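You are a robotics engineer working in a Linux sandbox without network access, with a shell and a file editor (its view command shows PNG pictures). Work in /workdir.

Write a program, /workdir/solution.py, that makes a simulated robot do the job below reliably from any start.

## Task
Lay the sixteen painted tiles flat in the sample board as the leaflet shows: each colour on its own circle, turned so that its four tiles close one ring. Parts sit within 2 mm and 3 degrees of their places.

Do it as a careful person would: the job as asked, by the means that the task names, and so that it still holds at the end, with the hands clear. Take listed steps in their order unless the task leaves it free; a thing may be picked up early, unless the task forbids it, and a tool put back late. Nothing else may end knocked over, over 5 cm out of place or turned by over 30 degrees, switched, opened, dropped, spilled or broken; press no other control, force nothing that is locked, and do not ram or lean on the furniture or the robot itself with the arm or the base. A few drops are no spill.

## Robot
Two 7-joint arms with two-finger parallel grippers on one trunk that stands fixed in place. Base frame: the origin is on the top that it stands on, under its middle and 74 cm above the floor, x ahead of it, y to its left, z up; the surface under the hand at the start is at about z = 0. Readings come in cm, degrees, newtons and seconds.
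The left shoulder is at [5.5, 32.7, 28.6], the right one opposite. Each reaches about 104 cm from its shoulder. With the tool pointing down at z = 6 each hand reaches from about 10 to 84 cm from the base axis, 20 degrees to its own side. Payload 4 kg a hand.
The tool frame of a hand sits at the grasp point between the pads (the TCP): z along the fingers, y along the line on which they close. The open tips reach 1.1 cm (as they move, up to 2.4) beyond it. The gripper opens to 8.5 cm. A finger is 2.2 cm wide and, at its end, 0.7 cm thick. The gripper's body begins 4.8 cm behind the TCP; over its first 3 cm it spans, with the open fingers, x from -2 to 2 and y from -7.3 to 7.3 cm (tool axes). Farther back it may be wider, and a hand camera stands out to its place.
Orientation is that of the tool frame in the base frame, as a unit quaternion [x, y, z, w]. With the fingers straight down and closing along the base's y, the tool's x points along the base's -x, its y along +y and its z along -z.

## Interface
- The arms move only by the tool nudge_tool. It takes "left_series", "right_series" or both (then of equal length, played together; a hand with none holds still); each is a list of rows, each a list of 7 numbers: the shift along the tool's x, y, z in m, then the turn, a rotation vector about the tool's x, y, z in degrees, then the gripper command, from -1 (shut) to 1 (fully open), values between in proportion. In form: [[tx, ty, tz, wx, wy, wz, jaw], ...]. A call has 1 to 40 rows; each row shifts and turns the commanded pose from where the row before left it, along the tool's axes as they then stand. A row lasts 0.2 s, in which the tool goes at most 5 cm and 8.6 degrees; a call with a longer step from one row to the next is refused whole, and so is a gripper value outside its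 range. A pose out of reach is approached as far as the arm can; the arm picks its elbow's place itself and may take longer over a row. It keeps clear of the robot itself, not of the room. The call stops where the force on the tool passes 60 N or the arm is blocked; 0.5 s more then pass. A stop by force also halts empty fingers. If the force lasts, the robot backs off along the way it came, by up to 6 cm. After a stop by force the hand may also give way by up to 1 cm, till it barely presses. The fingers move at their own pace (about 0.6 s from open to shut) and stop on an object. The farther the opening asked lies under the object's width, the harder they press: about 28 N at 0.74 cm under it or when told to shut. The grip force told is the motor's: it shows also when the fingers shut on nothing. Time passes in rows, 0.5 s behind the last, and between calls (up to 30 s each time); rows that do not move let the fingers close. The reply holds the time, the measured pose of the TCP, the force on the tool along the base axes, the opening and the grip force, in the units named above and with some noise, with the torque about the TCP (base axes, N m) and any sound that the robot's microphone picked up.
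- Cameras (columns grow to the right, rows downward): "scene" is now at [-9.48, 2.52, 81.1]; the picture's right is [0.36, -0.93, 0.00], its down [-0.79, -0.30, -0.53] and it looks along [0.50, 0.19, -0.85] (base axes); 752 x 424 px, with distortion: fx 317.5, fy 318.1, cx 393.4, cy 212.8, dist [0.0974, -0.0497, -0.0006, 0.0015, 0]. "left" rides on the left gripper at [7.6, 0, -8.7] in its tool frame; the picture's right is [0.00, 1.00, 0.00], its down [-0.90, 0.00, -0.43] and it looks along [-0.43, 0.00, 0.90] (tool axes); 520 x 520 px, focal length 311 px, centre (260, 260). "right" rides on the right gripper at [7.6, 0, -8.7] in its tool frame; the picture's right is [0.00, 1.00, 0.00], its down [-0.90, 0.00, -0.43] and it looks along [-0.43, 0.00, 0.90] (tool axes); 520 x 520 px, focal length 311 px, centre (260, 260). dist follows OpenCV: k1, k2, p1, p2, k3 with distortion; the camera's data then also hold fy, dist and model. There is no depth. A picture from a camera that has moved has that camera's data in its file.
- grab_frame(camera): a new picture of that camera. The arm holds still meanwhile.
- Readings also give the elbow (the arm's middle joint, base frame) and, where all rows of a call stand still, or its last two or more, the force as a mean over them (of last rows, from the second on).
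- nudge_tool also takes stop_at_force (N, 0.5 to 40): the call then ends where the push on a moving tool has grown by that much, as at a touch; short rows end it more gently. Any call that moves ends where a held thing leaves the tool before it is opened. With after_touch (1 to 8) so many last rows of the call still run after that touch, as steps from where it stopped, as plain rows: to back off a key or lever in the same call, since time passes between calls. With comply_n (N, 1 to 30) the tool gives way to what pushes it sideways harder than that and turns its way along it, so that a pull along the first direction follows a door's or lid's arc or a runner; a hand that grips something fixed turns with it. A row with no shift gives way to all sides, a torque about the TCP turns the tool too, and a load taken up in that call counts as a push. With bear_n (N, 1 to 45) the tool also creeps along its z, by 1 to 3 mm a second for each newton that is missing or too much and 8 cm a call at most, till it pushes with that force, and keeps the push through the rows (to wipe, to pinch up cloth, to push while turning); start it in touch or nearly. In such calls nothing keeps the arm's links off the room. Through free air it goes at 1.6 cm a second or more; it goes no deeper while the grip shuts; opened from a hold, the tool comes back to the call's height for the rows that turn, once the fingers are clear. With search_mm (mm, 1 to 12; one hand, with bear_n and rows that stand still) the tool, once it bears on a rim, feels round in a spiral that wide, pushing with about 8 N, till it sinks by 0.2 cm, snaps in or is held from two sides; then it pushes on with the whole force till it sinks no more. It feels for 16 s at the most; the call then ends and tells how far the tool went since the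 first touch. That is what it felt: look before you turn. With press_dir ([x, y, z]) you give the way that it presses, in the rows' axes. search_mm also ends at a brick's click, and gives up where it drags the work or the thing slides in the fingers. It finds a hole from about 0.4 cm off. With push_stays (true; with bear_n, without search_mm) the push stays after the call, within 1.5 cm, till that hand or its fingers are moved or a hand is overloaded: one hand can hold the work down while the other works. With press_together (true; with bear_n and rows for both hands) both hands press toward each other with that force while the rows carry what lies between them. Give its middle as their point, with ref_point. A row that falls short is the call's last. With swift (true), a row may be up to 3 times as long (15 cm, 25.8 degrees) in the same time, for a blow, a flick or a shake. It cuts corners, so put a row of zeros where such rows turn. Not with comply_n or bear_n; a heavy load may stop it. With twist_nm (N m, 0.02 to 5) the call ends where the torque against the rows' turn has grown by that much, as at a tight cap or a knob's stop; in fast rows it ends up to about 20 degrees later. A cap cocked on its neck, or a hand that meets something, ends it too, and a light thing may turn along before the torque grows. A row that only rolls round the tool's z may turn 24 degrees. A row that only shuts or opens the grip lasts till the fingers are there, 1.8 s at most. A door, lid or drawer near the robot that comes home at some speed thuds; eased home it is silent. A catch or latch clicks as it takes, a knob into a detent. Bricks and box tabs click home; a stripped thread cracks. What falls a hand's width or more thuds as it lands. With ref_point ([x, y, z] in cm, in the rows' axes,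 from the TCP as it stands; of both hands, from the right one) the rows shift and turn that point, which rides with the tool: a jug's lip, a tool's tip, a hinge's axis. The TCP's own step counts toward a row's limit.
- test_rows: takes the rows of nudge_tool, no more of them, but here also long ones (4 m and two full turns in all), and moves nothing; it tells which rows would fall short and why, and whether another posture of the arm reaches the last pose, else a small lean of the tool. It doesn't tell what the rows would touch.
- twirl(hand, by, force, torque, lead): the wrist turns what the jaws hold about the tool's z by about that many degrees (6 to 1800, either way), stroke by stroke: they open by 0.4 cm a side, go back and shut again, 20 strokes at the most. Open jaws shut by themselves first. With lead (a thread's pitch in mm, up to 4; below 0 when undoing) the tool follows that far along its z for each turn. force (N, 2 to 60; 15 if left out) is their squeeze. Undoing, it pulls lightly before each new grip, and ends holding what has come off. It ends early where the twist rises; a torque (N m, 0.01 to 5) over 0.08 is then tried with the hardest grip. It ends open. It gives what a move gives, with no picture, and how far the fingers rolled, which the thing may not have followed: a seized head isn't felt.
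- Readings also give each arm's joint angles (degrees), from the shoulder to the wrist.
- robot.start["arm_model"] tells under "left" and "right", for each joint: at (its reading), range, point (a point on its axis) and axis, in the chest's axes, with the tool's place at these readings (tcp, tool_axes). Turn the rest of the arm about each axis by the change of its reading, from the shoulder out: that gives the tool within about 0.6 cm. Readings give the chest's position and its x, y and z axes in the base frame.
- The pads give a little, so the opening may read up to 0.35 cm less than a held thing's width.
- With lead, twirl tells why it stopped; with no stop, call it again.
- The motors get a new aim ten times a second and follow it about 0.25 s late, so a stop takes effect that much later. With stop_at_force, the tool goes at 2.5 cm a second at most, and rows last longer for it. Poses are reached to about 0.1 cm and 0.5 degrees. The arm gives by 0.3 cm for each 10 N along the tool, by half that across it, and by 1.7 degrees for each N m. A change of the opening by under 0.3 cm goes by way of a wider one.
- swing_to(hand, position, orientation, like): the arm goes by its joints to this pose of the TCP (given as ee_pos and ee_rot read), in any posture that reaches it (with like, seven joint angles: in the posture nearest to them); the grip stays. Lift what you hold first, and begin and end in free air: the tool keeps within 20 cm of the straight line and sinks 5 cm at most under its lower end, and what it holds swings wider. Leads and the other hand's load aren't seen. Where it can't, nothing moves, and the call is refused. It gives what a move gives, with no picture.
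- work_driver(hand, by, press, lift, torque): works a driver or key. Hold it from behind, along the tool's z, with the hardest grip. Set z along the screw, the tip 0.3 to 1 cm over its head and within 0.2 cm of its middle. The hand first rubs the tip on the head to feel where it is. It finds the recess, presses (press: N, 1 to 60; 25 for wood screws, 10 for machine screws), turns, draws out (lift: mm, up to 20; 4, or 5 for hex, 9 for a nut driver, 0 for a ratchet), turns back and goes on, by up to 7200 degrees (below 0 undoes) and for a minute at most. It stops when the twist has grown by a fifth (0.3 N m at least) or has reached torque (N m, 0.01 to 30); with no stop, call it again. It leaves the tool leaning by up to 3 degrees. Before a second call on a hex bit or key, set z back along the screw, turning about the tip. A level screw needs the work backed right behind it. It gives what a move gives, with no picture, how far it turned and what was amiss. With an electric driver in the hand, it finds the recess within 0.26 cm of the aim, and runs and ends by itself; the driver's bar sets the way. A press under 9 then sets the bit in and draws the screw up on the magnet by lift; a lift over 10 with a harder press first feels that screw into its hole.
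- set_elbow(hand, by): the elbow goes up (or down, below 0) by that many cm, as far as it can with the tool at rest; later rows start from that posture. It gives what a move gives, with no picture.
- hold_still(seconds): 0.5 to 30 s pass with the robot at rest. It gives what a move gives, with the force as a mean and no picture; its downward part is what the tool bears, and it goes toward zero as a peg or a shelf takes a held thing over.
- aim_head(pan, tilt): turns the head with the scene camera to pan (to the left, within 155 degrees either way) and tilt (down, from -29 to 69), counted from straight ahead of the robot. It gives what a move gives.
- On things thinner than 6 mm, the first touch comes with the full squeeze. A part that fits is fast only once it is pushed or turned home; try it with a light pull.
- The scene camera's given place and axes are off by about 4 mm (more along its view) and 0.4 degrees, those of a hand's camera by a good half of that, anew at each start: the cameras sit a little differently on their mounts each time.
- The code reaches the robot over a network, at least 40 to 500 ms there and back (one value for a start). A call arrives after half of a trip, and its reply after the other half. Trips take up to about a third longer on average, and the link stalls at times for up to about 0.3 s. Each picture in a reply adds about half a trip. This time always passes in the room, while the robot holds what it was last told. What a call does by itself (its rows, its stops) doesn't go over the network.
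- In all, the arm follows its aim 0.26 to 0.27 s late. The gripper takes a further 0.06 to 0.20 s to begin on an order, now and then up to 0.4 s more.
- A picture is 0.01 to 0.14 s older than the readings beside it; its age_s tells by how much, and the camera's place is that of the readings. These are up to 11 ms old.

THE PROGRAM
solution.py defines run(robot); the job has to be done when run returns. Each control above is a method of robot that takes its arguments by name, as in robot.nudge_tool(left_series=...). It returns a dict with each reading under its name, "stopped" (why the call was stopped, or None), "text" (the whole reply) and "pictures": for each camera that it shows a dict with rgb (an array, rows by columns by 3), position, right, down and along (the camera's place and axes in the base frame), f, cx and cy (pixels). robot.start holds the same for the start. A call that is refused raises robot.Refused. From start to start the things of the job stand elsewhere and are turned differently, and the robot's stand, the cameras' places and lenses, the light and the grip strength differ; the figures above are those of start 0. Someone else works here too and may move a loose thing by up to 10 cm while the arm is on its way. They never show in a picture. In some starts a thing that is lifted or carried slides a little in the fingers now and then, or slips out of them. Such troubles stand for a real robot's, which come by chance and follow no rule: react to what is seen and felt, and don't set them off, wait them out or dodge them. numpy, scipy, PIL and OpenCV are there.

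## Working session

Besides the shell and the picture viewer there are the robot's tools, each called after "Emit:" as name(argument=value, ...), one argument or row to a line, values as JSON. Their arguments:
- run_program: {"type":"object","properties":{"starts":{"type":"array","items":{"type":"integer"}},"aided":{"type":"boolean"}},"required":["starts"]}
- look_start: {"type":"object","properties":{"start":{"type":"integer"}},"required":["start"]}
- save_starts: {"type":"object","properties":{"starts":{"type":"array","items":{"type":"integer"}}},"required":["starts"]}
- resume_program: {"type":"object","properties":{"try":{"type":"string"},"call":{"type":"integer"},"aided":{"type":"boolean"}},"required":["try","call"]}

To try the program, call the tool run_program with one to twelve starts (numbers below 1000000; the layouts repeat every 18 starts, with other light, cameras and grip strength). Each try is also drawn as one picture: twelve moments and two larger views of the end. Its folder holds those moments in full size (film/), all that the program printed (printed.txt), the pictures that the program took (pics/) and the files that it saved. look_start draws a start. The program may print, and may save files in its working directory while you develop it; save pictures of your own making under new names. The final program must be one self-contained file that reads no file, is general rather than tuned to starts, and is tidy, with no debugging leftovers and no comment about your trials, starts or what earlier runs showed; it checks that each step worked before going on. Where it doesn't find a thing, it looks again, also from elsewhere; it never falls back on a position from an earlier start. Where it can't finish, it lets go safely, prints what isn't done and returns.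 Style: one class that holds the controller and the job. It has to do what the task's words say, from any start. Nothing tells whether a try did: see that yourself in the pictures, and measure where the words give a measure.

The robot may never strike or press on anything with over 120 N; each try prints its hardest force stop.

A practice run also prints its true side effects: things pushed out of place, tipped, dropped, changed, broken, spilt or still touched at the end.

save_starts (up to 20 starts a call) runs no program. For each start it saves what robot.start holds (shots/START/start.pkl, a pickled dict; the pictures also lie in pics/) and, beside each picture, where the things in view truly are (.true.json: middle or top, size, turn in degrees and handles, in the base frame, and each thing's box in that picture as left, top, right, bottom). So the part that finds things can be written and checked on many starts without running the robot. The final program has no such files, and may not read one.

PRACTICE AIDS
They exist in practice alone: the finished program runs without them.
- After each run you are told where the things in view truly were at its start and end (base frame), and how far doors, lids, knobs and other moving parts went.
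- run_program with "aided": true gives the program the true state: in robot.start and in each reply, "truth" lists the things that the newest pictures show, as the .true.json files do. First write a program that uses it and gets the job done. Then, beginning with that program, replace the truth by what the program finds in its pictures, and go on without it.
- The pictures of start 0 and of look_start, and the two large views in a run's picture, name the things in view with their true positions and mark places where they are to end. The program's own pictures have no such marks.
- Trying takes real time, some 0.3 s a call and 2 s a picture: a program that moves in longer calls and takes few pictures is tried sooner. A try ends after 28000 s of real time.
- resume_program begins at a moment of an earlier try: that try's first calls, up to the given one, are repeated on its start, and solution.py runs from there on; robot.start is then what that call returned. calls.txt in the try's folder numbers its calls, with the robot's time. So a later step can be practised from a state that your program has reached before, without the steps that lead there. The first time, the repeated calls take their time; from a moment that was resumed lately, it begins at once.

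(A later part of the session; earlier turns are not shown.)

```bash
cd /workdir; cat dev/p1_head.py dev/p2_kin.py
```

```text
"""Lay the sixteen painted tiles in the sample board, colour by colour as the leaflet shows.

Lengths are in cm and angles in degrees.  A pose is a 4 x 4 matrix, in the base frame unless
said otherwise.  A tile's pose sits in the middle of its painted face, with the centre of its
quarter ring at the corner towards -x, -y.  The board's pose sits on the table, under the
middle of its four panes, with the label towards -y.
"""
from contextlib import suppress
from itertools import islice, product
from types import SimpleNamespace as Record

import cv2
import numpy as np
from numpy.linalg import inv, norm
from scipy.interpolate import make_interp_spline
from scipy.optimize import least_squares, linear_sum_assignment
from scipy.sparse.csgraph import dijkstra
from scipy.spatial import cKDTree
from scipy.spatial.distance import cdist
from scipy.spatial.transform import Rotation

# The colours in the leaflet's order, each with the share of red, green and blue that it absorbs.
INKS = {"orange": (0.03, 0.36, 0.85), "blue": (0.82, 0.60, 0.18),
        "green": (0.80, 0.38, 0.74), "grey": (0.60, 0.57, 0.51)}

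TILE_WIDTH, TILE_HEIGHT = 5.0, 0.9
# One half of a tile's ornament, from the ring's corner: (darkness, half width, course).
STROKES = [
    (0.99, 0.13, [(0.74, 0.91), (1.30, 1.74), (1.49, 2.42), (1.33, 3.25), (0.82, 3.58), (0.52, 3.16)]),
    (0.77, 0.09, [(4.41, 4.73), (3.72, 4.53), (3.20, 4.46), (3.07, 4.19), (3.43, 3.99)]),
    (0.77, 0.09, [(1.36, 1.35), (1.90, 2.19), (2.02, 2.59), (1.97, 2.92)]),
    (0.73, 0.09, [(0.48, 1.39), (0.72, 1.89), (0.66, 2.31)]),
    (0.74, 0.10, [(2.39, 4.72), (2.70, 4.80), (3.30, 4.83)]),
    (1.00, 0.10, [(1.72, 1.72), (2.46, 2.46)]), (0.74, 0.11, [(3.76, 3.76), (4.33, 4.33)]),
    (0.30, 0.42, [(1.16, 1.16), (2.10, 2.10)]), (0.25, 0.14, [(0.17, 0.17), (0.91, 0.91)]),
    (1.00, 0.29, [(0.67, 3.20)]), (1.00, 0.20, [(1.90, 3.20)]), (1.00, 0.26, [(2.65, 2.65)]),
    (1.00, 0.13, [(0.55, 2.20)]), (0.95, 0.08, [(1.89, 4.84)]), (0.34, 0.46, [(4.93, 4.93)])]

BOARD_HALF, LABEL_WIDTH = 12.6, 1.6
FLOOR_Z, FRAME_Z = 1.8, 2.2
PANES = np.array([(-6.0, 6.0), (6.0, 6.0), (-6.0, -6.0), (6.0, -6.0)])
PANE_HALF, CELL_OFFSET, CIRCLE_RADII = 5.21, 2.65, (4.12, 4.6)

# The leaflet's stand: its length, and its profile as (depth behind the front edge, height).
LEAFLET_LENGTH, LEAFLET_PROFILE = 42.0, [(0.0, 0.0), (13.3, 26.7), (14.6, 26.7), (19.5, 0.0)]

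# The robot as balls.  Upright arm: (link, height, offset along the bending axes, radius).
ARM_BALLS = [(0, 4, 0, 4.9), (0, 11, 0, 4.9), (1, 17, 0, 4.9), (1, 23, 0, 5.2),
             (1, 28.6, 2.4, 5.2), (1, 28.6, -2.4, 5.2), (2, 36, 0, 5.6), (2, 42, 0, 5.0),
             (2, 48, 0, 4.9), (3, 54, 0, 4.9), (3, 60, 0, 5.0), (3, 65, 0, 5.4),
             (3, 70.7, 2.2, 5.1), (3, 70.7, -2.2, 5.1), (4, 77, 0, 5.2), (4, 83, 0, 4.6),
             (4, 89, 0, 4.1), (5, 95, 0, 4.2), (5, 102.1, 1.5, 4.2), (5, 102.1, -1.5, 4.2),
             (6, 107, 0, 4.2), (6, 112, 0, 4.0), (6, 117, 0, 4.0)]
# Hand, in the tool frame, and the head's mast, in the base frame: (x, y, z, radius).
HAND_BALLS = [(5, 2.2, -17, 3.0), (5, -2.2, -17, 3.0), (4.8, 0, -12.3, 2.2), (7.8, 0, -9.8, 2.9),
              (-4, 0, -12.5, 2.0), (0, 0, -11.5, 4.2), (0, 0, -7.8, 3.6),
              (0, 4.7, -5.8, 2.5), (0, -4.7, -5.8, 2.5)]
FINGER_BALLS = [(0, 4.0, -2.2, 1.9), (0, -4.0, -2.2, 1.9), (0, 3.4, 0.7, 1.3), (0, -3.4, 0.7, 1.3)]
MAST_BALLS = ([(0, 0, 2, 5.0), (0, 0, 5, 4.8), (-10, 0, 78, 11.0)]
              + [(x, y, 10.3, 2.4) for x in np.arange(-10, 5.8, 2.6) for y in (-0.9, 0.9)]
              + [(1.2 - 0.17 * z, 0, z, 2.4) for z in np.arange(13, 70, 3.0)])
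# How far the finger tips reach beyond the TCP, by opening.
TIP_REACH = ([2.1, 4.3, 5.0, 5.8, 6.8, 8.5], [2.39, 2.24, 2.12, 1.95, 1.70, 1.12])
DOWN = np.diag([-1.0, 1.0, -1.0, 1.0])

ATTEMPTS = 8       # how often the job is taken up again after trouble
MARGIN = 1.0       # room kept round the arm
CARRY_Z = 5.2      # height of a carried tile's face
WIDE, OPEN, SHUT = 8.5, 6.2, 0.0        # openings of the fingers
DEEP, PLAIN, SHALLOW = 0.7, 0.5, 0.36   # how far the finger tips reach down a tile's sides


def frame(x=0.0, y=0.0, z=0.0, yaw=0.0, pitch=0.0):
    cz, sz, cy, sy = (f(np.radians(angle)) for angle in (yaw, pitch) for f in (np.cos, np.sin))
    return np.array([[cz * cy, -sz, cz * sy, x], [sz * cy, cz, sz * sy, y], [-sy, 0, cy, z], [0, 0, 0, 1]])


def motion(step):
    """The pose made of a shift and a rotation vector."""
    pose = frame(*step[:3])
    pose[:3, :3] = Rotation.from_rotvec(step[3:], degrees=True).as_matrix()
    return pose


def step_between(start, end):
    """The shift and rotation vector, in the axes of start, that lead to end."""
    change = inv(start) @ end
    return np.r_[change[:3, 3], Rotation.from_matrix(change[:3, :3]).as_rotvec(degrees=True)]


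def gap(start, end):
    """The distance and the angle between two poses."""
    step = step_between(start, end)
    return norm(step[:3]), norm(step[3:])


def near(start, end, distance, angle):
    return np.less(gap(start, end), (distance, angle)).all()


def raised(pose, height):
    return frame(z=height) @ pose


def apply(pose, points):
    return np.asarray(points) @ pose[:3, :3].T + pose[:3, 3]


def yaw_of(pose):
    return np.degrees(np.arctan2(pose[1, 0] - pose[0, 1], pose[0, 0] + pose[1, 1]))


def tilt_of(pose):
    return np.degrees(np.arccos(min(1.0, abs(pose[2, 2]))))


def wrapped(angle):
    return (angle + 180) % 360 - 180


def lattice(xs, ys, zs):
    """All points with these coordinates; the axes of the result run along x, y and z."""
    return np.stack(np.meshgrid(xs, ys, zs, indexing="ij"), -1).squeeze().astype(float)


def circle(angles):
    return np.c_[np.cos(np.radians(angles)), np.sin(np.radians(angles)), np.zeros(len(angles))]


def blurred(image, sigma, valid=None):
    """The image smoothed; if a mask is given, from its valid pixels alone."""
    if valid is None:
        return cv2.GaussianBlur(np.asarray(image, np.float32), (0, 0), sigma)
    return (blurred((image.T * valid.T).T, sigma).T / (blurred(valid, sigma).T + 1e-6)).T


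class TileLayer:
    """The controller of the two arms, and the job."""

    def __init__(self, robot):
        self.robot, self.now = robot, robot.start
        self.random = np.random.default_rng(0)
        self.arms = [self.model_arm(name) for name in ("right", "left")]
        self.arm = self.arms[0]     # the arm at work; the other one is parked
        self.layer = None           # the arm that lays the tiles; the other one only fetches
        self.ornament = self.paint_ornament()
        self.outlines = self.outline_board()
        self.table_tint = self.table = self.walls = self.leaflet = self.board = None
        self.cells = []             # the sixteen places in the board
        self.tiles = []             # the tiles that lie loose
        self.held = None            # the tile in the fingers, with its pose in the tool frame
        self.spots = self.doubt = None   # points on the table, and how likely a tile hides at each

    # ------------------------------------------------------------------ the arms' geometry

    def model_arm(self, name):
        """An arm's joints and balls, as they stand when it is upright."""
        model = self.now["arm_model"][name]
        axes = np.array(model["axis"]) / norm(model["axis"], axis=1)[:, None]
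        points = np.array(model["point"]) + self.now["chest position"]
        tool = frame(*np.add(model["tcp"], self.now["chest position"]))
        tool[:3, :3] = Rotation.from_matrix(np.transpose(model["tool_axes"])).as_matrix()
        arm = Record(name=name, limits=np.array(model["range"]), screws=self.screws(axes, points))
        back = self.links(arm, -np.array([model["at"]]))[0]
        arm.axes = np.array([link[:3, :3] @ axis for link, axis in zip(back, axes)])
        arm.points = np.array([apply(link, point) for link, point in zip(back, points)])
        arm.screws, arm.tool = self.screws(arm.axes, arm.points), back[7] @ tool
        arm.shoulder = np.r_[arm.points[0, :2], arm.points[1, 2]]
        arm.lengths = np.diff([*arm.points[1::2, 2], arm.tool[2, 3]])
        arm.signs = np.sign(arm.axes.sum(1))

        balls = np.array([(link, arm.shoulder[0], arm.shoulder[1] + side, height, radius)
                          for link, height, side, radius in ARM_BALLS]
                         + [(7, *apply(arm.tool, ball[:3]), ball[3]) for ball in HAND_BALLS + FINGER_BALLS])
        arm.ball_link, arm.ball_centre, arm.ball_radius = balls[:, 0].astype(int), balls[:, 1:4], balls[:, 4]
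        arm.ball_pairs = np.nonzero(balls[:, None, 3] - balls[None, :, 3] > 40)

        arm.aim, arm.opening = self.tool_pose(arm), self.now[name + "_grip_width"]
        arm.mount = inv(arm.aim) @ self.camera_pose(self.now["pictures"][name])
        arm.mount_error, arm.parked = np.zeros(6), False
        return arm

    @staticmethod
    def screws(axes, points):
        screws = np.zeros((7, 4, 4))
        screws[:, :3, :3] = np.cross(np.eye(3), axes[:, None])
        screws[:, :3, 3] = np.cross(points, axes)
        return screws

    @staticmethod
    def links(arm, postures):
        """For each posture, how the foot and the seven links have moved from upright."""
        angles = np.radians(postures)[:, :, None, None]
        turns = np.eye(4) + np.sin(angles) * arm.screws + (1 - np.cos(angles)) * (arm.screws @ arm.screws)
        links = np.tile(np.eye(4), (len(postures), 8, 1, 1))
        for joint in range(7):
            links[:, joint + 1] = links[:, joint] @ turns[:, joint]
        return links

    def tools(self, arm, postures):
        return self.links(arm, postures)[:, 7] @ arm.tool

    def balls(self, arm, postures):
        links = self.links(arm, postures)[:, arm.ball_link, :3]
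        return np.einsum("nbij,bj->nbi", links[..., :3], arm.ball_centre) + links[..., 3]

    def converge(self, arm, postures, goals, rounds):
        """Bring the tool to the goals by the least joint motion; tell which postures got there."""
        for _ in range(rounds):
            links = self.links(arm, postures)
            tools = links[:, 7] @ arm.tool
            axes = np.einsum("njab,jb->nja", links[:, :7, :3, :3], arm.axes)
            points = np.einsum("njab,jb->nja", links[:, :7, :3, :3], arm.points) + links[:, :7, :3, 3]
            jacobian = np.concatenate([np.cross(axes, tools[:, None, :3, 3] - points), 30 * axes], 2)
            turn = 15 * np.cross(tools[:, :3, :3], goals[..., :3, :3], axis=-2).sum(2)
            error = np.concatenate([goals[..., :3, 3] - tools[:, :3, 3], turn], 1)
            pull = np.linalg.solve(jacobian.transpose(0, 2, 1) @ jacobian + 0.02 * np.eye(6), error[..., None])
            postures = postures + np.clip(np.degrees(jacobian @ pull)[..., 0], -15, 15)
        return postures, norm(error, axis=1) < 0.15

    def postures(self, arm, goals):
        """The postures that reach these tool poses, each with the index of its pose."""
        goals = np.reshape(goals, (-1, 4, 4))
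        upper, fore, hand = arm.lengths
        spans = goals[:, :3, 3] - hand * goals[:, :3, 2] - arm.shoulder
        near = [i for i, span in enumerate(spans) if 24 < norm(span) < upper + fore - 0.15]
        if not near:
            return np.zeros((0, 7)), np.zeros(0, int)
        index, swivel = np.array(list(product(near, range(-75, 76, 15)))).T
        span, swivel = spans[index], np.radians(swivel)[:, None]
        length = norm(span, axis=1, keepdims=True)
        side = np.cross([0, 0, 1], span)
        side /= norm(side, axis=1, keepdims=True) + 1e-9
        along = (upper ** 2 - fore ** 2 + length ** 2) / (2 * length)
        elbow = along * span / length + np.sqrt(upper ** 2 - along ** 2) * (
            np.cos(swivel) * np.cross(span / length, side) + np.sin(swivel) * side)

        angles, turned = [], Rotation.identity(len(index))
        wanted = Rotation.from_matrix(goals[index, :3, :3] @ arm.tool[:3, :3].T)
        for direction in (elbow, span - elbow, goals[index, :3, 2]):
            x, y, z = turned.inv().apply(direction).T
            angles += [np.arctan2(y, x), np.arctan2(np.hypot(x, y), z)]
            turned = turned * Rotation.from_euler("ZY", np.transpose(angles[-2:]))
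        angles = np.degrees([*angles, (turned.inv() * wanted).as_rotvec()[:, 2]]).T
        for bend in (1, 5):     # the shoulder and the wrist may each bend the other way round
            twin = angles.copy()
            twin[:, bend] *= -1
            twin[:, [bend - 1, bend + 1]] += 180
            angles, index = np.r_[angles, twin], np.r_[index, index]
        postures = wrapped(angles) * arm.signs
        good = self.joint_room(arm, postures) > 0
        postures, reached = self.converge(arm, postures[good], goals[index[good]], 4)
        reached &= self.joint_room(arm, postures) > 3
        return postures[reached], index[good][reached]

    @staticmethod
    def joint_room(arm, postures):
        return np.minimum(postures - arm.limits[:, 0], arm.limits[:, 1] - postures).min(-1)

    def follow(self, arm, postures, path):
        """The postures that the arm goes through along a path, from each of these starts."""
        course, able = [postures], np.ones(len(postures), bool)
        for pose in path:
            postures, reached = self.converge(arm, postures, pose, 3)
            able &= reached & (self.joint_room(arm, postures) > 3) & (abs(postures - course[-1]).max(1) < 14)
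            course.append(postures)
            if not able.any():
                break
        return np.stack(course, 1), able

    # ------------------------------------------------------------------ room to move

    def robot_balls(self, without=None):
        """The mast and the arms as centres and radii.  An arm parks before the other one moves."""
        mast, arms = np.array(MAST_BALLS), [arm for arm in self.arms if arm is not without]
        postures = [self.park_posture(arm) if without and arm is self.arm else self.posture(arm) for arm in arms]
        return (np.vstack([mast[:, :3]] + [self.balls(arm, q[None])[0] for arm, q in zip(arms, postures)]),
                np.concatenate([mast[:, 3]] + [arm.ball_radius for arm in arms]))

    def leaflet_distance(self, points):
        if self.leaflet is None:    # until it is found, it may stand anywhere ahead
            return np.maximum(points[..., 2] - LEAFLET_PROFILE[1][1], 22 - points[..., 0])
        local = apply(inv(self.leaflet), points)
        profile = np.array(LEAFLET_PROFILE)
        sides, offsets = np.diff(profile, axis=0), local[..., None, 1:] - profile[:-1]
        outside = ((offsets @ [[0, -1], [1, 0]] * sides).sum(-1) / norm(sides, axis=1)).max(-1)
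        return np.hypot(outside.clip(0), (abs(local[..., 0]) - LEAFLET_LENGTH / 2 - 1.2).clip(0))

    def free_distance(self, arm, points):
        """How far these points are from the leaflet, the walls and the rest of the robot."""
        centres, radii = self.robot_balls(without=arm)
        robot = (cdist(points.reshape(-1, 3), centres) - radii).min(1).reshape(points.shape[:-1])
        flat = apply(inv(self.table.pose), points)[..., :2]
        walls = np.minimum(flat - self.walls[0], self.walls[1] - flat).min(-1)
        return np.minimum(np.minimum(robot, walls), self.leaflet_distance(points))

    def board_distance(self, points):
        """How far these points lie beside the board."""
        local = apply(inv(self.board @ frame(y=-LABEL_WIDTH / 2)), points)[..., :2]
        return (abs(local) - [BOARD_HALF, BOARD_HALF + LABEL_WIDTH / 2]).max(-1)

    def clearance(self, arm, postures, working=False):
        """The room round the arm in each posture.  Working fingers may come down to the table."""
        balls = self.balls(arm, postures)
        first, second = arm.ball_pairs
        own = norm(balls[:, first] - balls[:, second], axis=2) - arm.ball_radius[first] - arm.ball_radius[second]
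        moving = arm.ball_link > 1
        balls, radii = balls[:, moving], arm.ball_radius[moving]
        height = balls[..., 2] - FLOOR_Z - TILE_HEIGHT
        if working:
            height += FLOOR_Z * (self.board_distance(balls) > radii)
            height[:, -len(FINGER_BALLS):] = np.inf
        return np.minimum(own.min(1), (np.minimum(height, self.free_distance(arm, balls)) - radii).min(1))

    def finger_room(self, tool, opening, others):
        """The height of the fingers above the table, the board and these tiles, at any grip."""
        points = apply(tool, np.vstack([
            lattice([-1.15, -0.6, 0, 0.6, 1.15], np.outer([-1, 1], width / 2 + np.array([0.05, 0.4, 0.8])).ravel(),
                    np.interp(width, *TIP_REACH) - np.array([0, 0.6, 1.2, 2.0])).reshape(-1, 3)
            for width in (TILE_WIDTH, opening)]))
        ground = FRAME_Z * (self.board_distance(points) < 0.15)
        for pose in others:
            local = apply(inv(pose), points)
            over = abs(local[:, :2]).max(1) < TILE_WIDTH / 2 + 0.15
            ground = np.maximum(ground, over * (points[:, 2] - local[:, 2]))
        return (points[:, 2] - ground).min()

    def swing_is_clear(self, arm, start, end):
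        course = np.linspace(start, end, 3 + int(abs(end - start).max() / 2))
        room = self.clearance(arm, course)
        return room.min() >= min(MARGIN, room[0] - 0.2, room[-1] - 0.2)

    def route(self, arm, goal):
        """Postures that lead from the present one to the goal by clear swings, or None."""
        ends = np.array([self.posture(arm), goal])
        if self.swing_is_clear(arm, *ends):
            return [goal]
        stops, lifted, tools = [self.park_posture(arm)[None]], ends, self.tools(arm, ends)
        for height in range(4, 37, 4):
            lifted = self.converge(arm, lifted, frame(z=height) @ tools, 3)[0]
            if height % 12 == 4:
                stops.append(lifted)
        for spread in (10, 25, 50):
            share = self.random.random((200, 1))
            stops.append(share * lifted[0] + (1 - share) * lifted[1] + self.random.normal(0, spread, (200, 7)))
        stops = np.vstack([ends] + [some[(self.joint_room(arm, some) > 5)
                                         & (self.clearance(arm, some) > MARGIN + 0.5)][:40] for some in stops])
        cost, clear = cdist(stops, stops) + 20, set()
        for _ in range(1000):
            before = dijkstra(cost, indices=0, return_predecessors=True)[1]
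            if before[1] < 0:
                break
            path = [1]
            while path[0] != 0:
                path.insert(0, before[path[0]])
            for leg in zip(path, path[1:]):
                if leg not in clear and not self.swing_is_clear(arm, *stops[list(leg)]):
                    cost[leg] = cost[leg[::-1]] = 0
                    break
                clear.add(leg)
            else:
                return stops[path[1:]]
        return None

    def park_posture(self, arm):
        """Upright, with the hand high up: out of the other arm's way and the head's view."""
        side = np.sign(arm.shoulder[1])
        return np.array([-40 * side, 11, 36 * side, 42, 0, 85, 0]) * arm.signs

    def clear_postures(self, arm, tools, working=False):
        """The postures with room round the arm that reach these poses, each with its pose's index."""
        postures, index = self.postures(arm, tools)
        clear = self.clearance(arm, postures, working) > MARGIN
        return postures[clear], index[clear]

    def effort(self, arm, postures):
        """Roughly the seconds that it takes to get to each of these postures."""
        return abs(postures - self.posture(arm)).max(-1) / 15 + 20 * (arm is not self.arm)
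```

```bash
cd /workdir; cat dev/p3_move.py dev/p5_plan.py
```

```text
    # ------------------------------------------------------------------ moving

    def posture(self, arm):
        return np.array(self.now[arm.name + "_joint angles"])

    def tool_pose(self, arm):
        pose = frame(*self.now[arm.name + "_ee_pos"])
        pose[:3, :3] = Rotation.from_quat(self.now[arm.name + "_ee_rot"]).as_matrix()
        return pose

    def command(self, name, aim, **arguments):
        """Move the working arm; return why it was stopped, if it was."""
        self.now = getattr(self.robot, name)(**arguments)
        reached = self.tool_pose(self.arm)
        distance, angle = gap(aim, reached)
        self.arm.aim = reached if self.now["stopped"] or distance > 0.6 or angle > 2 else aim
        self.arm.parked = False
        if self.held and self.arm.opening == SHUT and not self.holding():
            return "the tile is not in the fingers"
        return self.now["stopped"] or ("it fell short" if distance > 1.5 or angle > 5 else None)

    def holding(self):
        return self.now[self.arm.name + "_grip_width"] > TILE_WIDTH - 1

    @staticmethod
    def path(start, end, stride=3.0):
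        """Poses along the straight way to end, one for each row."""
        step, shift = step_between(start, end), end[:3, 3] - start[:3, 3]
        count = int(max(norm(shift) / stride, norm(step[3:]) / 7)) + 1
        return [frame(*shift * share) @ start @ motion(np.r_[0, 0, 0, step[3:] * share])
                for share in np.arange(1, count + 1) / count]

    def rows(self, start, path):
        jaw = self.arm.opening / 4.25 - 1
        return [[*(step_between(a, b) / [100, 100, 100, 1, 1, 1]).tolist(), min(jaw, 1.0)]
                for a, b in zip([start, *path], path)]

    def glide(self, path, **options):
        """Lead the tool through these poses; return why it was stopped, if it was."""
        for first in range(0, len(path), 40):
            part = path[first:first + 40]
            stop = self.command("nudge_tool", part[-1], **options,
                                **{self.arm.name + "_series": self.rows(self.arm.aim, part)})
            if stop:
                return stop
        return None

    def lift(self, height):
        return self.glide(self.path(self.arm.aim, raised(self.arm.aim, height), 1.5))

    def set_opening(self, opening):
        before, self.arm.opening = self.arm.opening, opening
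        return self.glide([self.arm.aim] * 3 * (opening != before))

    def swing(self, tool, posture=None):
        """Go by the joints to a pose of the tool; a swing ends more exactly than rows do."""
        if posture is None:
            posture = self.converge(self.arm, self.posture(self.arm)[None], tool, 4)[0][0]
        try:
            stop = self.command("swing_to", tool, hand=self.arm.name, position=tool[:3, 3].tolist(),
                                orientation=Rotation.from_matrix(tool[:3, :3]).as_quat().tolist(),
                                like=posture.tolist())
        except self.robot.Refused as refusal:
            stop = str(refusal)
        if stop:
            raise RuntimeError(f"the {self.arm.name} arm did not get there: {stop}")

    def travel(self, goal):
        """Bring the working arm through free air to a posture."""
        for _ in range(3):
            route = self.route(self.arm, goal)
            if route is None:
                continue
            for stop in route:
                self.swing_straight(stop)
                if abs(self.posture(self.arm) - stop).max() > 15:
                    break
            else:
                return
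        raise RuntimeError(f"the {self.arm.name} arm found no free way")

    def swing_straight(self, goal):
        """Swing to a posture, in halves where the tool would stray too far for one swing."""
        course = np.linspace(self.posture(self.arm), goal, 21)
        tools = self.tools(self.arm, course)
        places = tools[:, :3, 3]
        stray = norm(places - np.linspace(places[0], places[-1], 21), axis=1).max()
        if stray > 15 or places[:, 2].min() < places[[0, -1], 2].min() - 3:
            self.swing_straight(course[10])
            self.swing_straight(goal)
        else:
            self.swing(tools[-1], goal)

    def park(self):
        if not self.arm.parked:
            self.travel(self.park_posture(self.arm))
            self.arm.parked = True

    def work_with(self, arm):
        if arm is not self.arm:
            self.park()
            self.arm = arm


    # ------------------------------------------------------------------ planning a tile's move

    @staticmethod
    def grip(quarter, lean, depth, shift=0.0):
        """The tool's pose in the frame of a tile that it holds.  It leans with its camera on top."""
        tool = frame(pitch=lean) @ DOWN
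        corners = apply(tool, lattice([-1.1, 1.1], [0], [np.interp(TILE_WIDTH, *TIP_REACH)]))
        bite = np.interp(lean, [-28, 28], corners[::-1, 0])
        return frame(yaw=90 * quarter) @ frame(shift - bite, 0, -depth - corners[:, 2].min()) @ tool

    @staticmethod
    def backed_off(tool):
        """Where the hand comes from and goes back to, and from where it sees the tile."""
        return raised(tool @ frame(z=-4), 3.5)

    def laid(self):
        return [self.board @ cell.pose for cell in self.cells if cell.filled]

    def empty_cells(self, colour=None):
        return [cell for cell in self.cells if not cell.filled and colour in (None, cell.colour)]

    def next_cells(self, colour):
        """The cells to fill next.  The second tile goes beside the first, so that only the last is boxed in."""
        empty = self.empty_cells(colour)
        if len(empty) != 3:
            return empty
        first = next(cell for cell in self.cells if cell.filled and cell.colour == colour)
        return [cell for cell in empty if gap(first.pose, cell.pose)[1] < 135]

    def carry_path(self, take, grip, goal):
        """The tool's low way from taking a tile to holding it over its goal."""
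        lifted = raised(take, max(2.0, CARRY_Z - (take @ inv(grip))[2, 3]))
        return self.path(take, lifted, 1.2) + self.path(lifted, raised(goal, CARRY_Z - goal[2, 3]) @ grip)

    def plan_move(self, move):
        """Complete a move with the posture to begin it in; tell whether there is one."""
        arm, take, give = move.arm, move.tile.pose @ move.skew @ move.grip, move.goal @ move.grip
        carry = self.carry_path(take, move.grip, move.goal)
        room = self.free_distance(arm, (carry @ inv(move.grip))[:, :3, 3])
        if room.min() < min(0.8 * TILE_WIDTH, room[0] - 0.1):
            return False
        starts = self.clear_postures(arm, self.backed_off(take))[0]
        if not len(starts) or not len(self.clear_postures(arm, self.backed_off(give))[0]):
            return False
        course, able = self.follow(arm, starts, self.path(self.backed_off(take), take) + carry + [give]
                                   + self.path(give, self.backed_off(give)))
        course = course[able]
        room = self.clearance(arm, course.reshape(-1, 7), working=True).reshape(course.shape[:2]).min(1)
        room = np.minimum(room, self.joint_room(arm, course).min(1) / 5)
        if not (room > MARGIN).any():
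            return False
        costs = np.where(room > MARGIN, self.effort(arm, course[:, 0]) + 20 / room.clip(MARGIN, 4), np.inf)
        move.posture, move.cost = course[costs.argmin(), 0], move.cost + costs.min()
        return True

    def takeable(self, arm, tile, takes, openings):
        """The indices of those tool poses at which the arm can take the tile."""
        others = self.laid() + [other.pose for other in self.tiles if other is not tile]
        return [i for i in np.unique(self.clear_postures(arm, takes, working=True)[1])
                if self.finger_room(takes[i], openings[i], others) > 0.05]

    def plan_laying(self, tiles, choices=4):
        """The best of some moves that bring one of these tiles straight into a cell, or None."""
        ways, moves = list(product(range(4), (0, 15, -15, 30))), []
        for tile in tiles:
            depth = PLAIN if tile.pose[2, 3] < FLOOR_Z else SHALLOW
            takes = [tile.pose @ self.grip(*way, depth) for way in ways]
            for i, cell in product(self.takeable(self.layer, tile, takes, [OPEN] * len(ways)),
                                   self.next_cells(tile.colour)):
                goal = self.board @ cell.pose
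                boxed_in = self.finger_room(goal @ self.grip(*ways[i], PLAIN), OPEN, self.laid()) < -0.2
                cost = 100 * boxed_in + abs(ways[i][1]) + gap(tile.pose, goal)[1] / 30
                moves.append(Record(arm=self.layer, tile=tile, cell=cell, goal=goal, skew=np.eye(4), opening=OPEN,
                                    grip=self.grip(*ways[i], SHALLOW if boxed_in else depth), cost=cost))
        moves.sort(key=lambda move: move.cost)
        return min(islice(filter(self.plan_move, moves), choices), key=lambda move: move.cost, default=None)

    def free_places(self, tile):
        """Some places, nearest first, where a tile is out of the way and easy to take again."""
        spots = self.spots[np.argsort(norm(self.spots - tile.pose[:3, 3], axis=1))]
        reach = norm((spots - self.layer.shoulder)[:, :2], axis=1)
        free = (self.on_table(spots, 6) & (self.board_distance(spots) > 5.5) & (reach > 28) & (reach < 68)
                & (self.free_distance(self.layer, spots) > 8))
        for other in self.tiles:
            free &= (norm(spots - other.pose[:3, 3], axis=1) > 8.5) | (other is tile)
        places = []
        for spot in spots[free]:
            if all(norm(spot - place) > 7 for place in places):
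                places.append(spot)
        return places[:12]

    def plan_fetching(self, tiles):
        """A move that brings one of these tiles to where it can be laid from, or None."""
        ways, moves = list(product(range(4), (0, 15, -15, 30, -30, 45, 55, 63), (0, 1.2), (0, 14, -14, 26, -26))), []
        for tile, arm in product(tiles, self.arms):
            grips = [self.grip(quarter, lean, DEEP if tile.pose[2, 3] < FLOOR_Z else SHALLOW, shift)
                     for quarter, lean, shift, _ in ways]
            takes = [tile.pose @ frame(yaw=way[3]) @ grip for way, grip in zip(ways, grips)]
            openings, places = [WIDE if way[3] else OPEN for way in ways], self.free_places(tile)
            for i in self.takeable(arm, tile, takes, openings):
                _, lean, shift, skew = ways[i]
                cost = abs(lean) + 10 * shift + 4 * abs(skew) + 20 * (arm is not self.arm)
                moves += [Record(arm=arm, tile=tile, cell=None, grip=grips[i], skew=frame(yaw=skew), opening=openings[i],
                                 goal=frame(*place, yaw_of(tile.pose) + skew + turn), cost=cost + 6 * rank + abs(turn) / 4)
                          for (rank, place), turn in product(enumerate(places), (0, 35, -35, 80, -80))]
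        moves.sort(key=lambda move: move.cost)
        for move in filter(self.plan_move, moves[:2500]):
            move.tile.pose, now = move.goal, move.tile.pose
            onward = self.plan_laying([move.tile], choices=1)
            move.tile.pose = now
            if onward:
                return move
        return None
```

```bash
cd /workdir; cat dev/p6_look.py dev/p7_job.py
```

```text
    # ------------------------------------------------------------------ keeping track of things

    def take_stock(self):
        """With the arms out of the way, find the board and the leaflet, and where tiles may lie."""
        for arm in sorted(self.arms, key=lambda arm: arm is not self.arm):
            self.work_with(arm)
            self.park()
        views = []
        for pan, tilt in ((0, 62), (30, 55), (-30, 55)):
            self.now = self.robot.aim_head(pan=pan, tilt=tilt)
            views.append(self.photo())
            self.find_table(views)
            board = self.find_board_from_afar(views[-1])
            if board is not None:
                self.board = board
                self.find_leaflet(views[-1])
                if self.leaflet is not None:
                    break
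        else:
            raise RuntimeError("the board or the leaflet is not in sight")

        points = self.table_plan(TILE_HEIGHT)
        known = self.sample(views[-1], self.mask(views[-1], board=True), points)
        other = np.uint8(known * (self.sample(views[-1], self.table_share(views[-1]), points) < 0.5))
        doubt = 0.002 + 0.03 * (1 - known) * (self.board_distance(points) > 0) + blurred(cv2.erode(other, np.ones((5, 5))), 1)
        room = self.on_table(points, 2.5) & (self.leaflet_distance(points) > 2)
        self.spots, self.doubt = (grid[::4, ::4][room[::4, ::4]] for grid in (points, doubt))
        self.tiles = []
        self.layer = self.layer or max(self.arms, key=self.ease_of_laying)
        self.measure_board()

    def ease_of_laying(self, arm):
        tools = [self.board @ frame(*1.4 * pane, FLOOR_Z + TILE_HEIGHT) @ self.grip(quarter, 0, PLAIN)
                 for pane, quarter in product(PANES, range(4))]
        return np.bincount(self.clear_postures(arm, tools, working=True)[1] // 4, minlength=4).min()

    @staticmethod
    def viewpoint(arm, target, yaw, lean, distance):
        """The tool's pose at which its camera looks at the target."""
        camera = frame(yaw=yaw, pitch=lean) @ DOWN @ arm.mount
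        camera[:3, 3] = target - distance * camera[:3, 2]
        return camera @ inv(arm.mount)

    def look_from(self, arm, tools):
        """Take a picture with the tool at the handiest of these poses; None if none is in reach."""
        postures = self.clear_postures(arm, tools)[0]
        if not len(postures):
            return None
        self.work_with(arm)
        self.travel(postures[(self.effort(arm, postures) + 20 / self.clearance(arm, postures).clip(0, 5)).argmin()])
        return self.photo(arm)

    def measure_board(self):
        """Measure the board from far, near and several sides, which also tells how the camera sits."""
        arm, views = self.layer, []
        for lean, distance in ((25, 30), (0, 20), (40, 20), (10, 27)):
            tools = [self.viewpoint(arm, self.board[:3, 3], yaw, lean, distance) for yaw in range(0, 360, 10)]
            view = self.look_from(arm, [tool for tool in tools if all(gap(tool, seen.tool)[1] > 55 for seen in views)])
            if view:
                views.append(view)
        before, (board, share) = arm.mount_error, self.fit_board(views, self.board, (2.0, 1.0, 0.6))
        board, share = self.fit_board(views, board, (0.6, 0.4, 0.25, 0.25), arm)
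        if share < 0.7:
            arm.mount_error = before
            raise RuntimeError("the board is not where it seemed to be")
        self.board = board
        if not self.cells:
            self.read_circles(views[0])
        for view in views:
            self.notice(view)

    def covered(self, view):
        """The spots at which this view would show a tile well."""
        sights = self.spots - view.pose[:3, 3]
        corners = self.spots[:, None] + 3 * circle(range(0, 360, 45))
        return (self.sample(view, self.mask(view), corners).all(1)
                & (norm(sights, axis=1) < 46) & (norm(sights[:, :2], axis=1) < -1.1 * sights[:, 2]))

    def suspect(self, place, spread=7.0):
        """Note that a tile lies somewhere near a place."""
        self.doubt += np.exp(-0.5 * (norm(self.spots - place, axis=1) / spread) ** 2) * 3 / spread ** 2

    def notice(self, view):
        """Bring what is known of the tiles up to date with a hand's view."""
        found, covered = self.find_tiles(view), self.covered(view)
        self.doubt[covered] *= 0.03
        for tile in list(self.tiles):
            place = tile.pose[:3, 3]
            again = [new for new in found if norm(new.pose[:3, 3] - place) < 2.5]
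            if again and again[0].grain > 1.3 * tile.grain and near(again[0].pose, tile.pose, 0.8, 8):
                found = [new for new in found if new is not again[0]]
            elif again or covered[norm(self.spots - place, axis=1).argmin()]:
                self.forget(tile, spread=None if again else 5)
        for tile in found:
            cell = self.cell_under(tile)
            if cell and self.is_seated(tile, cell):
                cell.filled = True
            else:
                self.tiles.append(tile)
        self.note("tiles", len(self.tiles), "laid", len(self.laid()), [(t.colour, t.pose[:3, 3], yaw_of(t.pose), t.match) for t in found])

    def forget(self, tile, spread=None):
        self.tiles = [other for other in self.tiles if other is not tile]
        if spread:
            self.suspect(tile.pose[:3, 3], spread)

    def cell_under(self, tile):
        """The empty cell of its colour that a tile lies in or nearly in, or None."""
        return next((cell for cell in self.empty_cells(tile.colour)
                     if near(self.board @ cell.pose, tile.pose, 1.2, 20)), None)

    def is_seated(self, tile, cell):
        """Whether a close view shows the tile flat in the cell.  One that was pressed home gets more slack."""
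        error = step_between(self.board @ cell.pose, tile.pose)
        self.note("seat", error, tile.grain, tile.match)
        errors = norm(error[:2]) / 0.13, max(error[2] / 0.08, -error[2] / 0.16), norm(error[3:5]) / 1.6, abs(error[5]) / 1.8
        return tile.grain < 0.08 and max(errors) < 1 + 0.2 * min(cell.presses, 2)

    def look_around(self):
        """Take the picture that is likeliest to show a tile that is not yet known."""
        best, choice = 0, None
        targets = self.spots[self.random.choice(len(self.spots), 70, p=self.doubt / self.doubt.sum())]
        for arm in self.arms:
            tools = [self.viewpoint(arm, target, *self.random.uniform((0, 0, 26), (360, 65, 38))) for target in targets]
            postures, index = self.clear_postures(arm, tools)
            for i in np.unique(index):
                view = self.view(self.robot.start["pictures"][arm.name], arm, tools[i])
                worth = self.doubt[self.covered(view)].sum() / (8 + self.effort(arm, postures[index == i]).min())
                if worth > best:
                    best, choice = worth, (arm, [tools[i]])
        if choice:
            self.notice(self.look_from(*choice))
        self.doubt = self.doubt * 0.9 + 0.1 * self.doubt.mean()

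    def find_missing_tiles(self):
        for _ in range(14):
            if len(self.tiles) >= len(self.empty_cells()):
                break
            self.look_around()

    # ------------------------------------------------------------------ handling a tile

    def check_board(self, view):
        """Follow the board in a close view of it."""
        board, share = self.fit_board([view], self.board, (0.5, 0.25, 0.2))
        if share < 0.5:
            raise RuntimeError("the board has been moved")
        self.board = board

    def approach(self, move):
        """Look at the move's tile from close by; give the tile if it can still be taken as planned."""
        self.work_with(move.arm)
        self.set_opening(move.opening)
        self.travel(move.posture)
        self.notice(self.photo(self.arm))
        for tile in self.tiles:
            if (tile.colour == move.tile.colour and near(tile.pose, move.tile.pose, 1.2, 8)
                    and self.takeable(self.arm, tile, [tile.pose @ move.skew @ move.grip], [move.opening])):
                return tile
        return None

    def carry(self, tile, move):
        """Take the tile and carry it to above its goal."""
        take = tile.pose @ move.skew @ move.grip
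        path = self.carry_path(take, move.grip, move.goal)
        self.swing(take)
        self.forget(tile, spread=2)
        self.held = Record(pose=inv(move.grip), path=path)
        stop = self.set_opening(SHUT) or self.glide(path + path[-1:] * 2)
        if stop:
            raise RuntimeError(f"carrying a {tile.colour} tile was stopped: {stop}")

    def set_down(self, height):
        """Lower the held tile to the table, by feel over this last height."""
        onto_table = raised(self.arm.aim, TILE_HEIGHT - 0.2 - (self.arm.aim @ self.held.pose)[2, 3])
        if self.arm.aim[2, 3] > onto_table[2, 3] + height:
            self.glide(self.path(self.arm.aim, raised(onto_table, height), 1.0))
        self.glide(self.path(self.arm.aim, onto_table, 0.12), stop_at_force=4)

    def release(self):
        """Open the fingers and back off, straight up at first."""
        self.set_opening(WIDE if self.now[self.arm.name + "_grip_width"] > OPEN - 0.6 else OPEN)
        self.suspect((self.arm.aim @ self.held.pose)[:3, 3] * [1, 1, 0], 4)
        self.held, clear, away = None, raised(self.arm.aim, 1.5), self.backed_off(self.arm.aim)
        self.glide(self.path(self.arm.aim, clear, 0.8) + self.path(clear, away) + [away] * 2)

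    def lay(self, cell):
        """Set the held tile into the cell, going by a picture that shows them both."""
        view = self.photo(self.arm)
        self.check_board(view)
        tile = self.fit_tile(view, view.tool @ self.held.pose, view.open)
        if not tile:
            raise RuntimeError("the tile in the fingers is not to be made out")
        self.note("in hand", step_between(self.held.pose, inv(view.tool) @ tile.pose), tile.match, self.now[self.arm.name + "_grip_width"])
        self.held.pose = inv(view.tool) @ tile.pose
        seated = self.board @ cell.pose @ inv(self.held.pose)
        height = max(0.06, 0.08 - self.finger_room(seated, OPEN, self.laid()))
        self.swing(raised(seated, max(height, FRAME_Z - FLOOR_Z) + 0.2))
        self.note("poised", step_between(self.board @ cell.pose, self.tool_pose(self.arm) @ self.held.pose))
        self.swing(raised(seated, height))
        self.note("lowered", height, step_between(self.board @ cell.pose, self.tool_pose(self.arm) @ self.held.pose), self.now[self.arm.name + "_contact_force"])

    def press_home(self, tile):
        """Look closely at a tile that lies askew in its cell, and slide it in under the finger tips."""
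        cell, reach = self.cell_under(tile), frame(z=-TIP_REACH[1][0])
        cell.presses += 1
        self.work_with(self.layer)
        self.set_opening(OPEN)
        view = self.look_from(self.arm, [frame(*tile.pose[:3, 3] + [0, 0, 6.5], yaw_of(self.board) + yaw) @ DOWN @ reach
                                         for yaw in range(0, 360, 30)])
        if not view:
            return
        self.check_board(view)
        self.notice(view)
        tile = next((tile for tile in self.tiles if self.cell_under(tile) is cell), None)
        if not tile:
            return
        above, goal = self.arm.aim, self.board @ cell.pose
        touch = frame(*tile.pose[:3, 3], yaw_of(above @ DOWN)) @ DOWN @ reach
        turn = wrapped(yaw_of(goal) - yaw_of(tile.pose))
        home = frame(*goal[:2, 3], tile.pose[2, 3], yaw_of(above @ DOWN) + turn) @ DOWN @ reach
        self.set_opening(SHUT)
        self.swing(raised(touch, 0.25))
        self.arm.aim = touch
        self.glide([touch] * 6 + self.path(touch, home, 0.1)
                   + [frame(*0.15 * point) @ home for point in circle(range(0, 361, 45))] + [home] * 2, bear_n=5)
        self.note("pressed", step_between(home, self.tool_pose(self.arm)), self.now[self.arm.name + "_contact_force"])
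        self.forget(tile, spread=2)
        self.lift(1.5)
        self.arm.opening = OPEN
        self.glide(self.path(self.arm.aim, above) + [above] * 3)
        self.notice(self.photo(self.arm))

    def move_tile(self, move):
        """Carry out a move, and look where the tile has ended up."""
        self.note("move", move.arm.name, move.tile.colour, move.tile.pose[:3, 3], yaw_of(move.tile.pose), "to", move.goal[:3, 3], "lean", tilt_of(move.grip), "skew", yaw_of(move.skew), move.cost, move.posture)
        tile = self.approach(move)
        if not tile:
            return
        try:
            self.carry(tile, move)
            if move.cell:
                self.lay(move.cell)
            else:
                self.set_down(1.2)
        except RuntimeError:
            self.now = self.robot.hold_still(seconds=1)
            if not self.held or self.holding():
                raise
            print(f"A {tile.colour} tile slipped from the fingers; looking for it.")
        self.release()
        self.notice(self.photo(self.arm))

    def let_go(self):
        """Bring a held tile back to where it was taken, and raise the hand."""
        if self.held:
            now = np.argmin([np.dot(gap(pose, self.arm.aim), (1, 0.3)) for pose in self.held.path])
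            back = [pose for pose in self.held.path[now::-1] if (pose @ self.held.pose)[2, 3] > CARRY_Z - 0.7]
            if not (back and self.glide(self.path(self.arm.aim, back[0], 1.0) + back)) or self.holding():
                self.set_down(CARRY_Z)
            self.release()
        elif self.arm.aim[2, 3] < 8:
            self.lift(7)

    # ------------------------------------------------------------------ the job

    def raise_hands(self):
        """Lift both hands straight up, clear of all that stands on the table."""
        for arm in self.arms:
            self.arm = arm
            self.lift(max(0.0, 46 - arm.aim[2, 3]))
        self.now = self.robot.aim_head(pan=0, tilt=62)
        self.find_table([self.photo()])

    def lay_colour(self, colour):
        for _ in range(24):
            if not self.empty_cells(colour):
                return
            self.find_missing_tiles()
            tiles = [tile for tile in self.tiles if tile.colour == colour]
            askew = [tile for tile in tiles if (cell := self.cell_under(tile)) and cell.presses < 4]
            if askew:
                self.press_home(askew[0])
            elif move := self.plan_laying(tiles) or self.plan_fetching(tiles):
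                self.move_tile(move)
            elif self.empty_cells(colour):
                raise RuntimeError(f"no {colour} tile is within sight and reach")
        raise RuntimeError(f"the {colour} tiles do not go into place")

    def inspect(self, colour):
        """Look at a finished ring again; a tile that is not seen to be seated counts as loose."""
        cells = [cell for cell in self.cells if cell.colour == colour]
        middle = apply(self.board, np.mean([cell.pose[:3, 3] for cell in cells], 0))
        view = self.look_from(self.layer, [self.viewpoint(self.layer, middle, yaw, lean, 19)
                                           for yaw, lean in product(range(0, 360, 15), (10, 25))])
        if view:
            self.check_board(view)
            for cell in cells:
                cell.filled, cell.presses = False, min(cell.presses, 2)
            self.notice(view)
            for cell in self.empty_cells(colour):
                self.suspect((self.board @ cell.pose)[:3, 3], 2)

    def lay_all(self):
        self.take_stock()
        for colour in INKS:
            self.lay_colour(colour)
        for colour in INKS:
            self.inspect(colour)
            self.lay_colour(colour)
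        self.park()

    def work(self):
        """Do the job; after any trouble let go, take stock afresh and go on from there."""
        for _ in range(ATTEMPTS):
            try:
                self.let_go()
                if self.table is None:
                    self.raise_hands()
                self.lay_all()
                print("All sixteen tiles are laid.")
                return
            except (RuntimeError, self.robot.Refused) as trouble:
                print(f"Trouble: {trouble}.")
        with suppress(RuntimeError, self.robot.Refused):
            self.let_go()
            if self.table:
                self.park()
        missing = [f"{len(self.empty_cells(colour)) if self.cells else 4} {colour}" for colour in INKS]
        print(f"Not done; tiles that are not laid: {', '.join(missing)}.")


def run(robot):
    TileLayer(robot).work()
```

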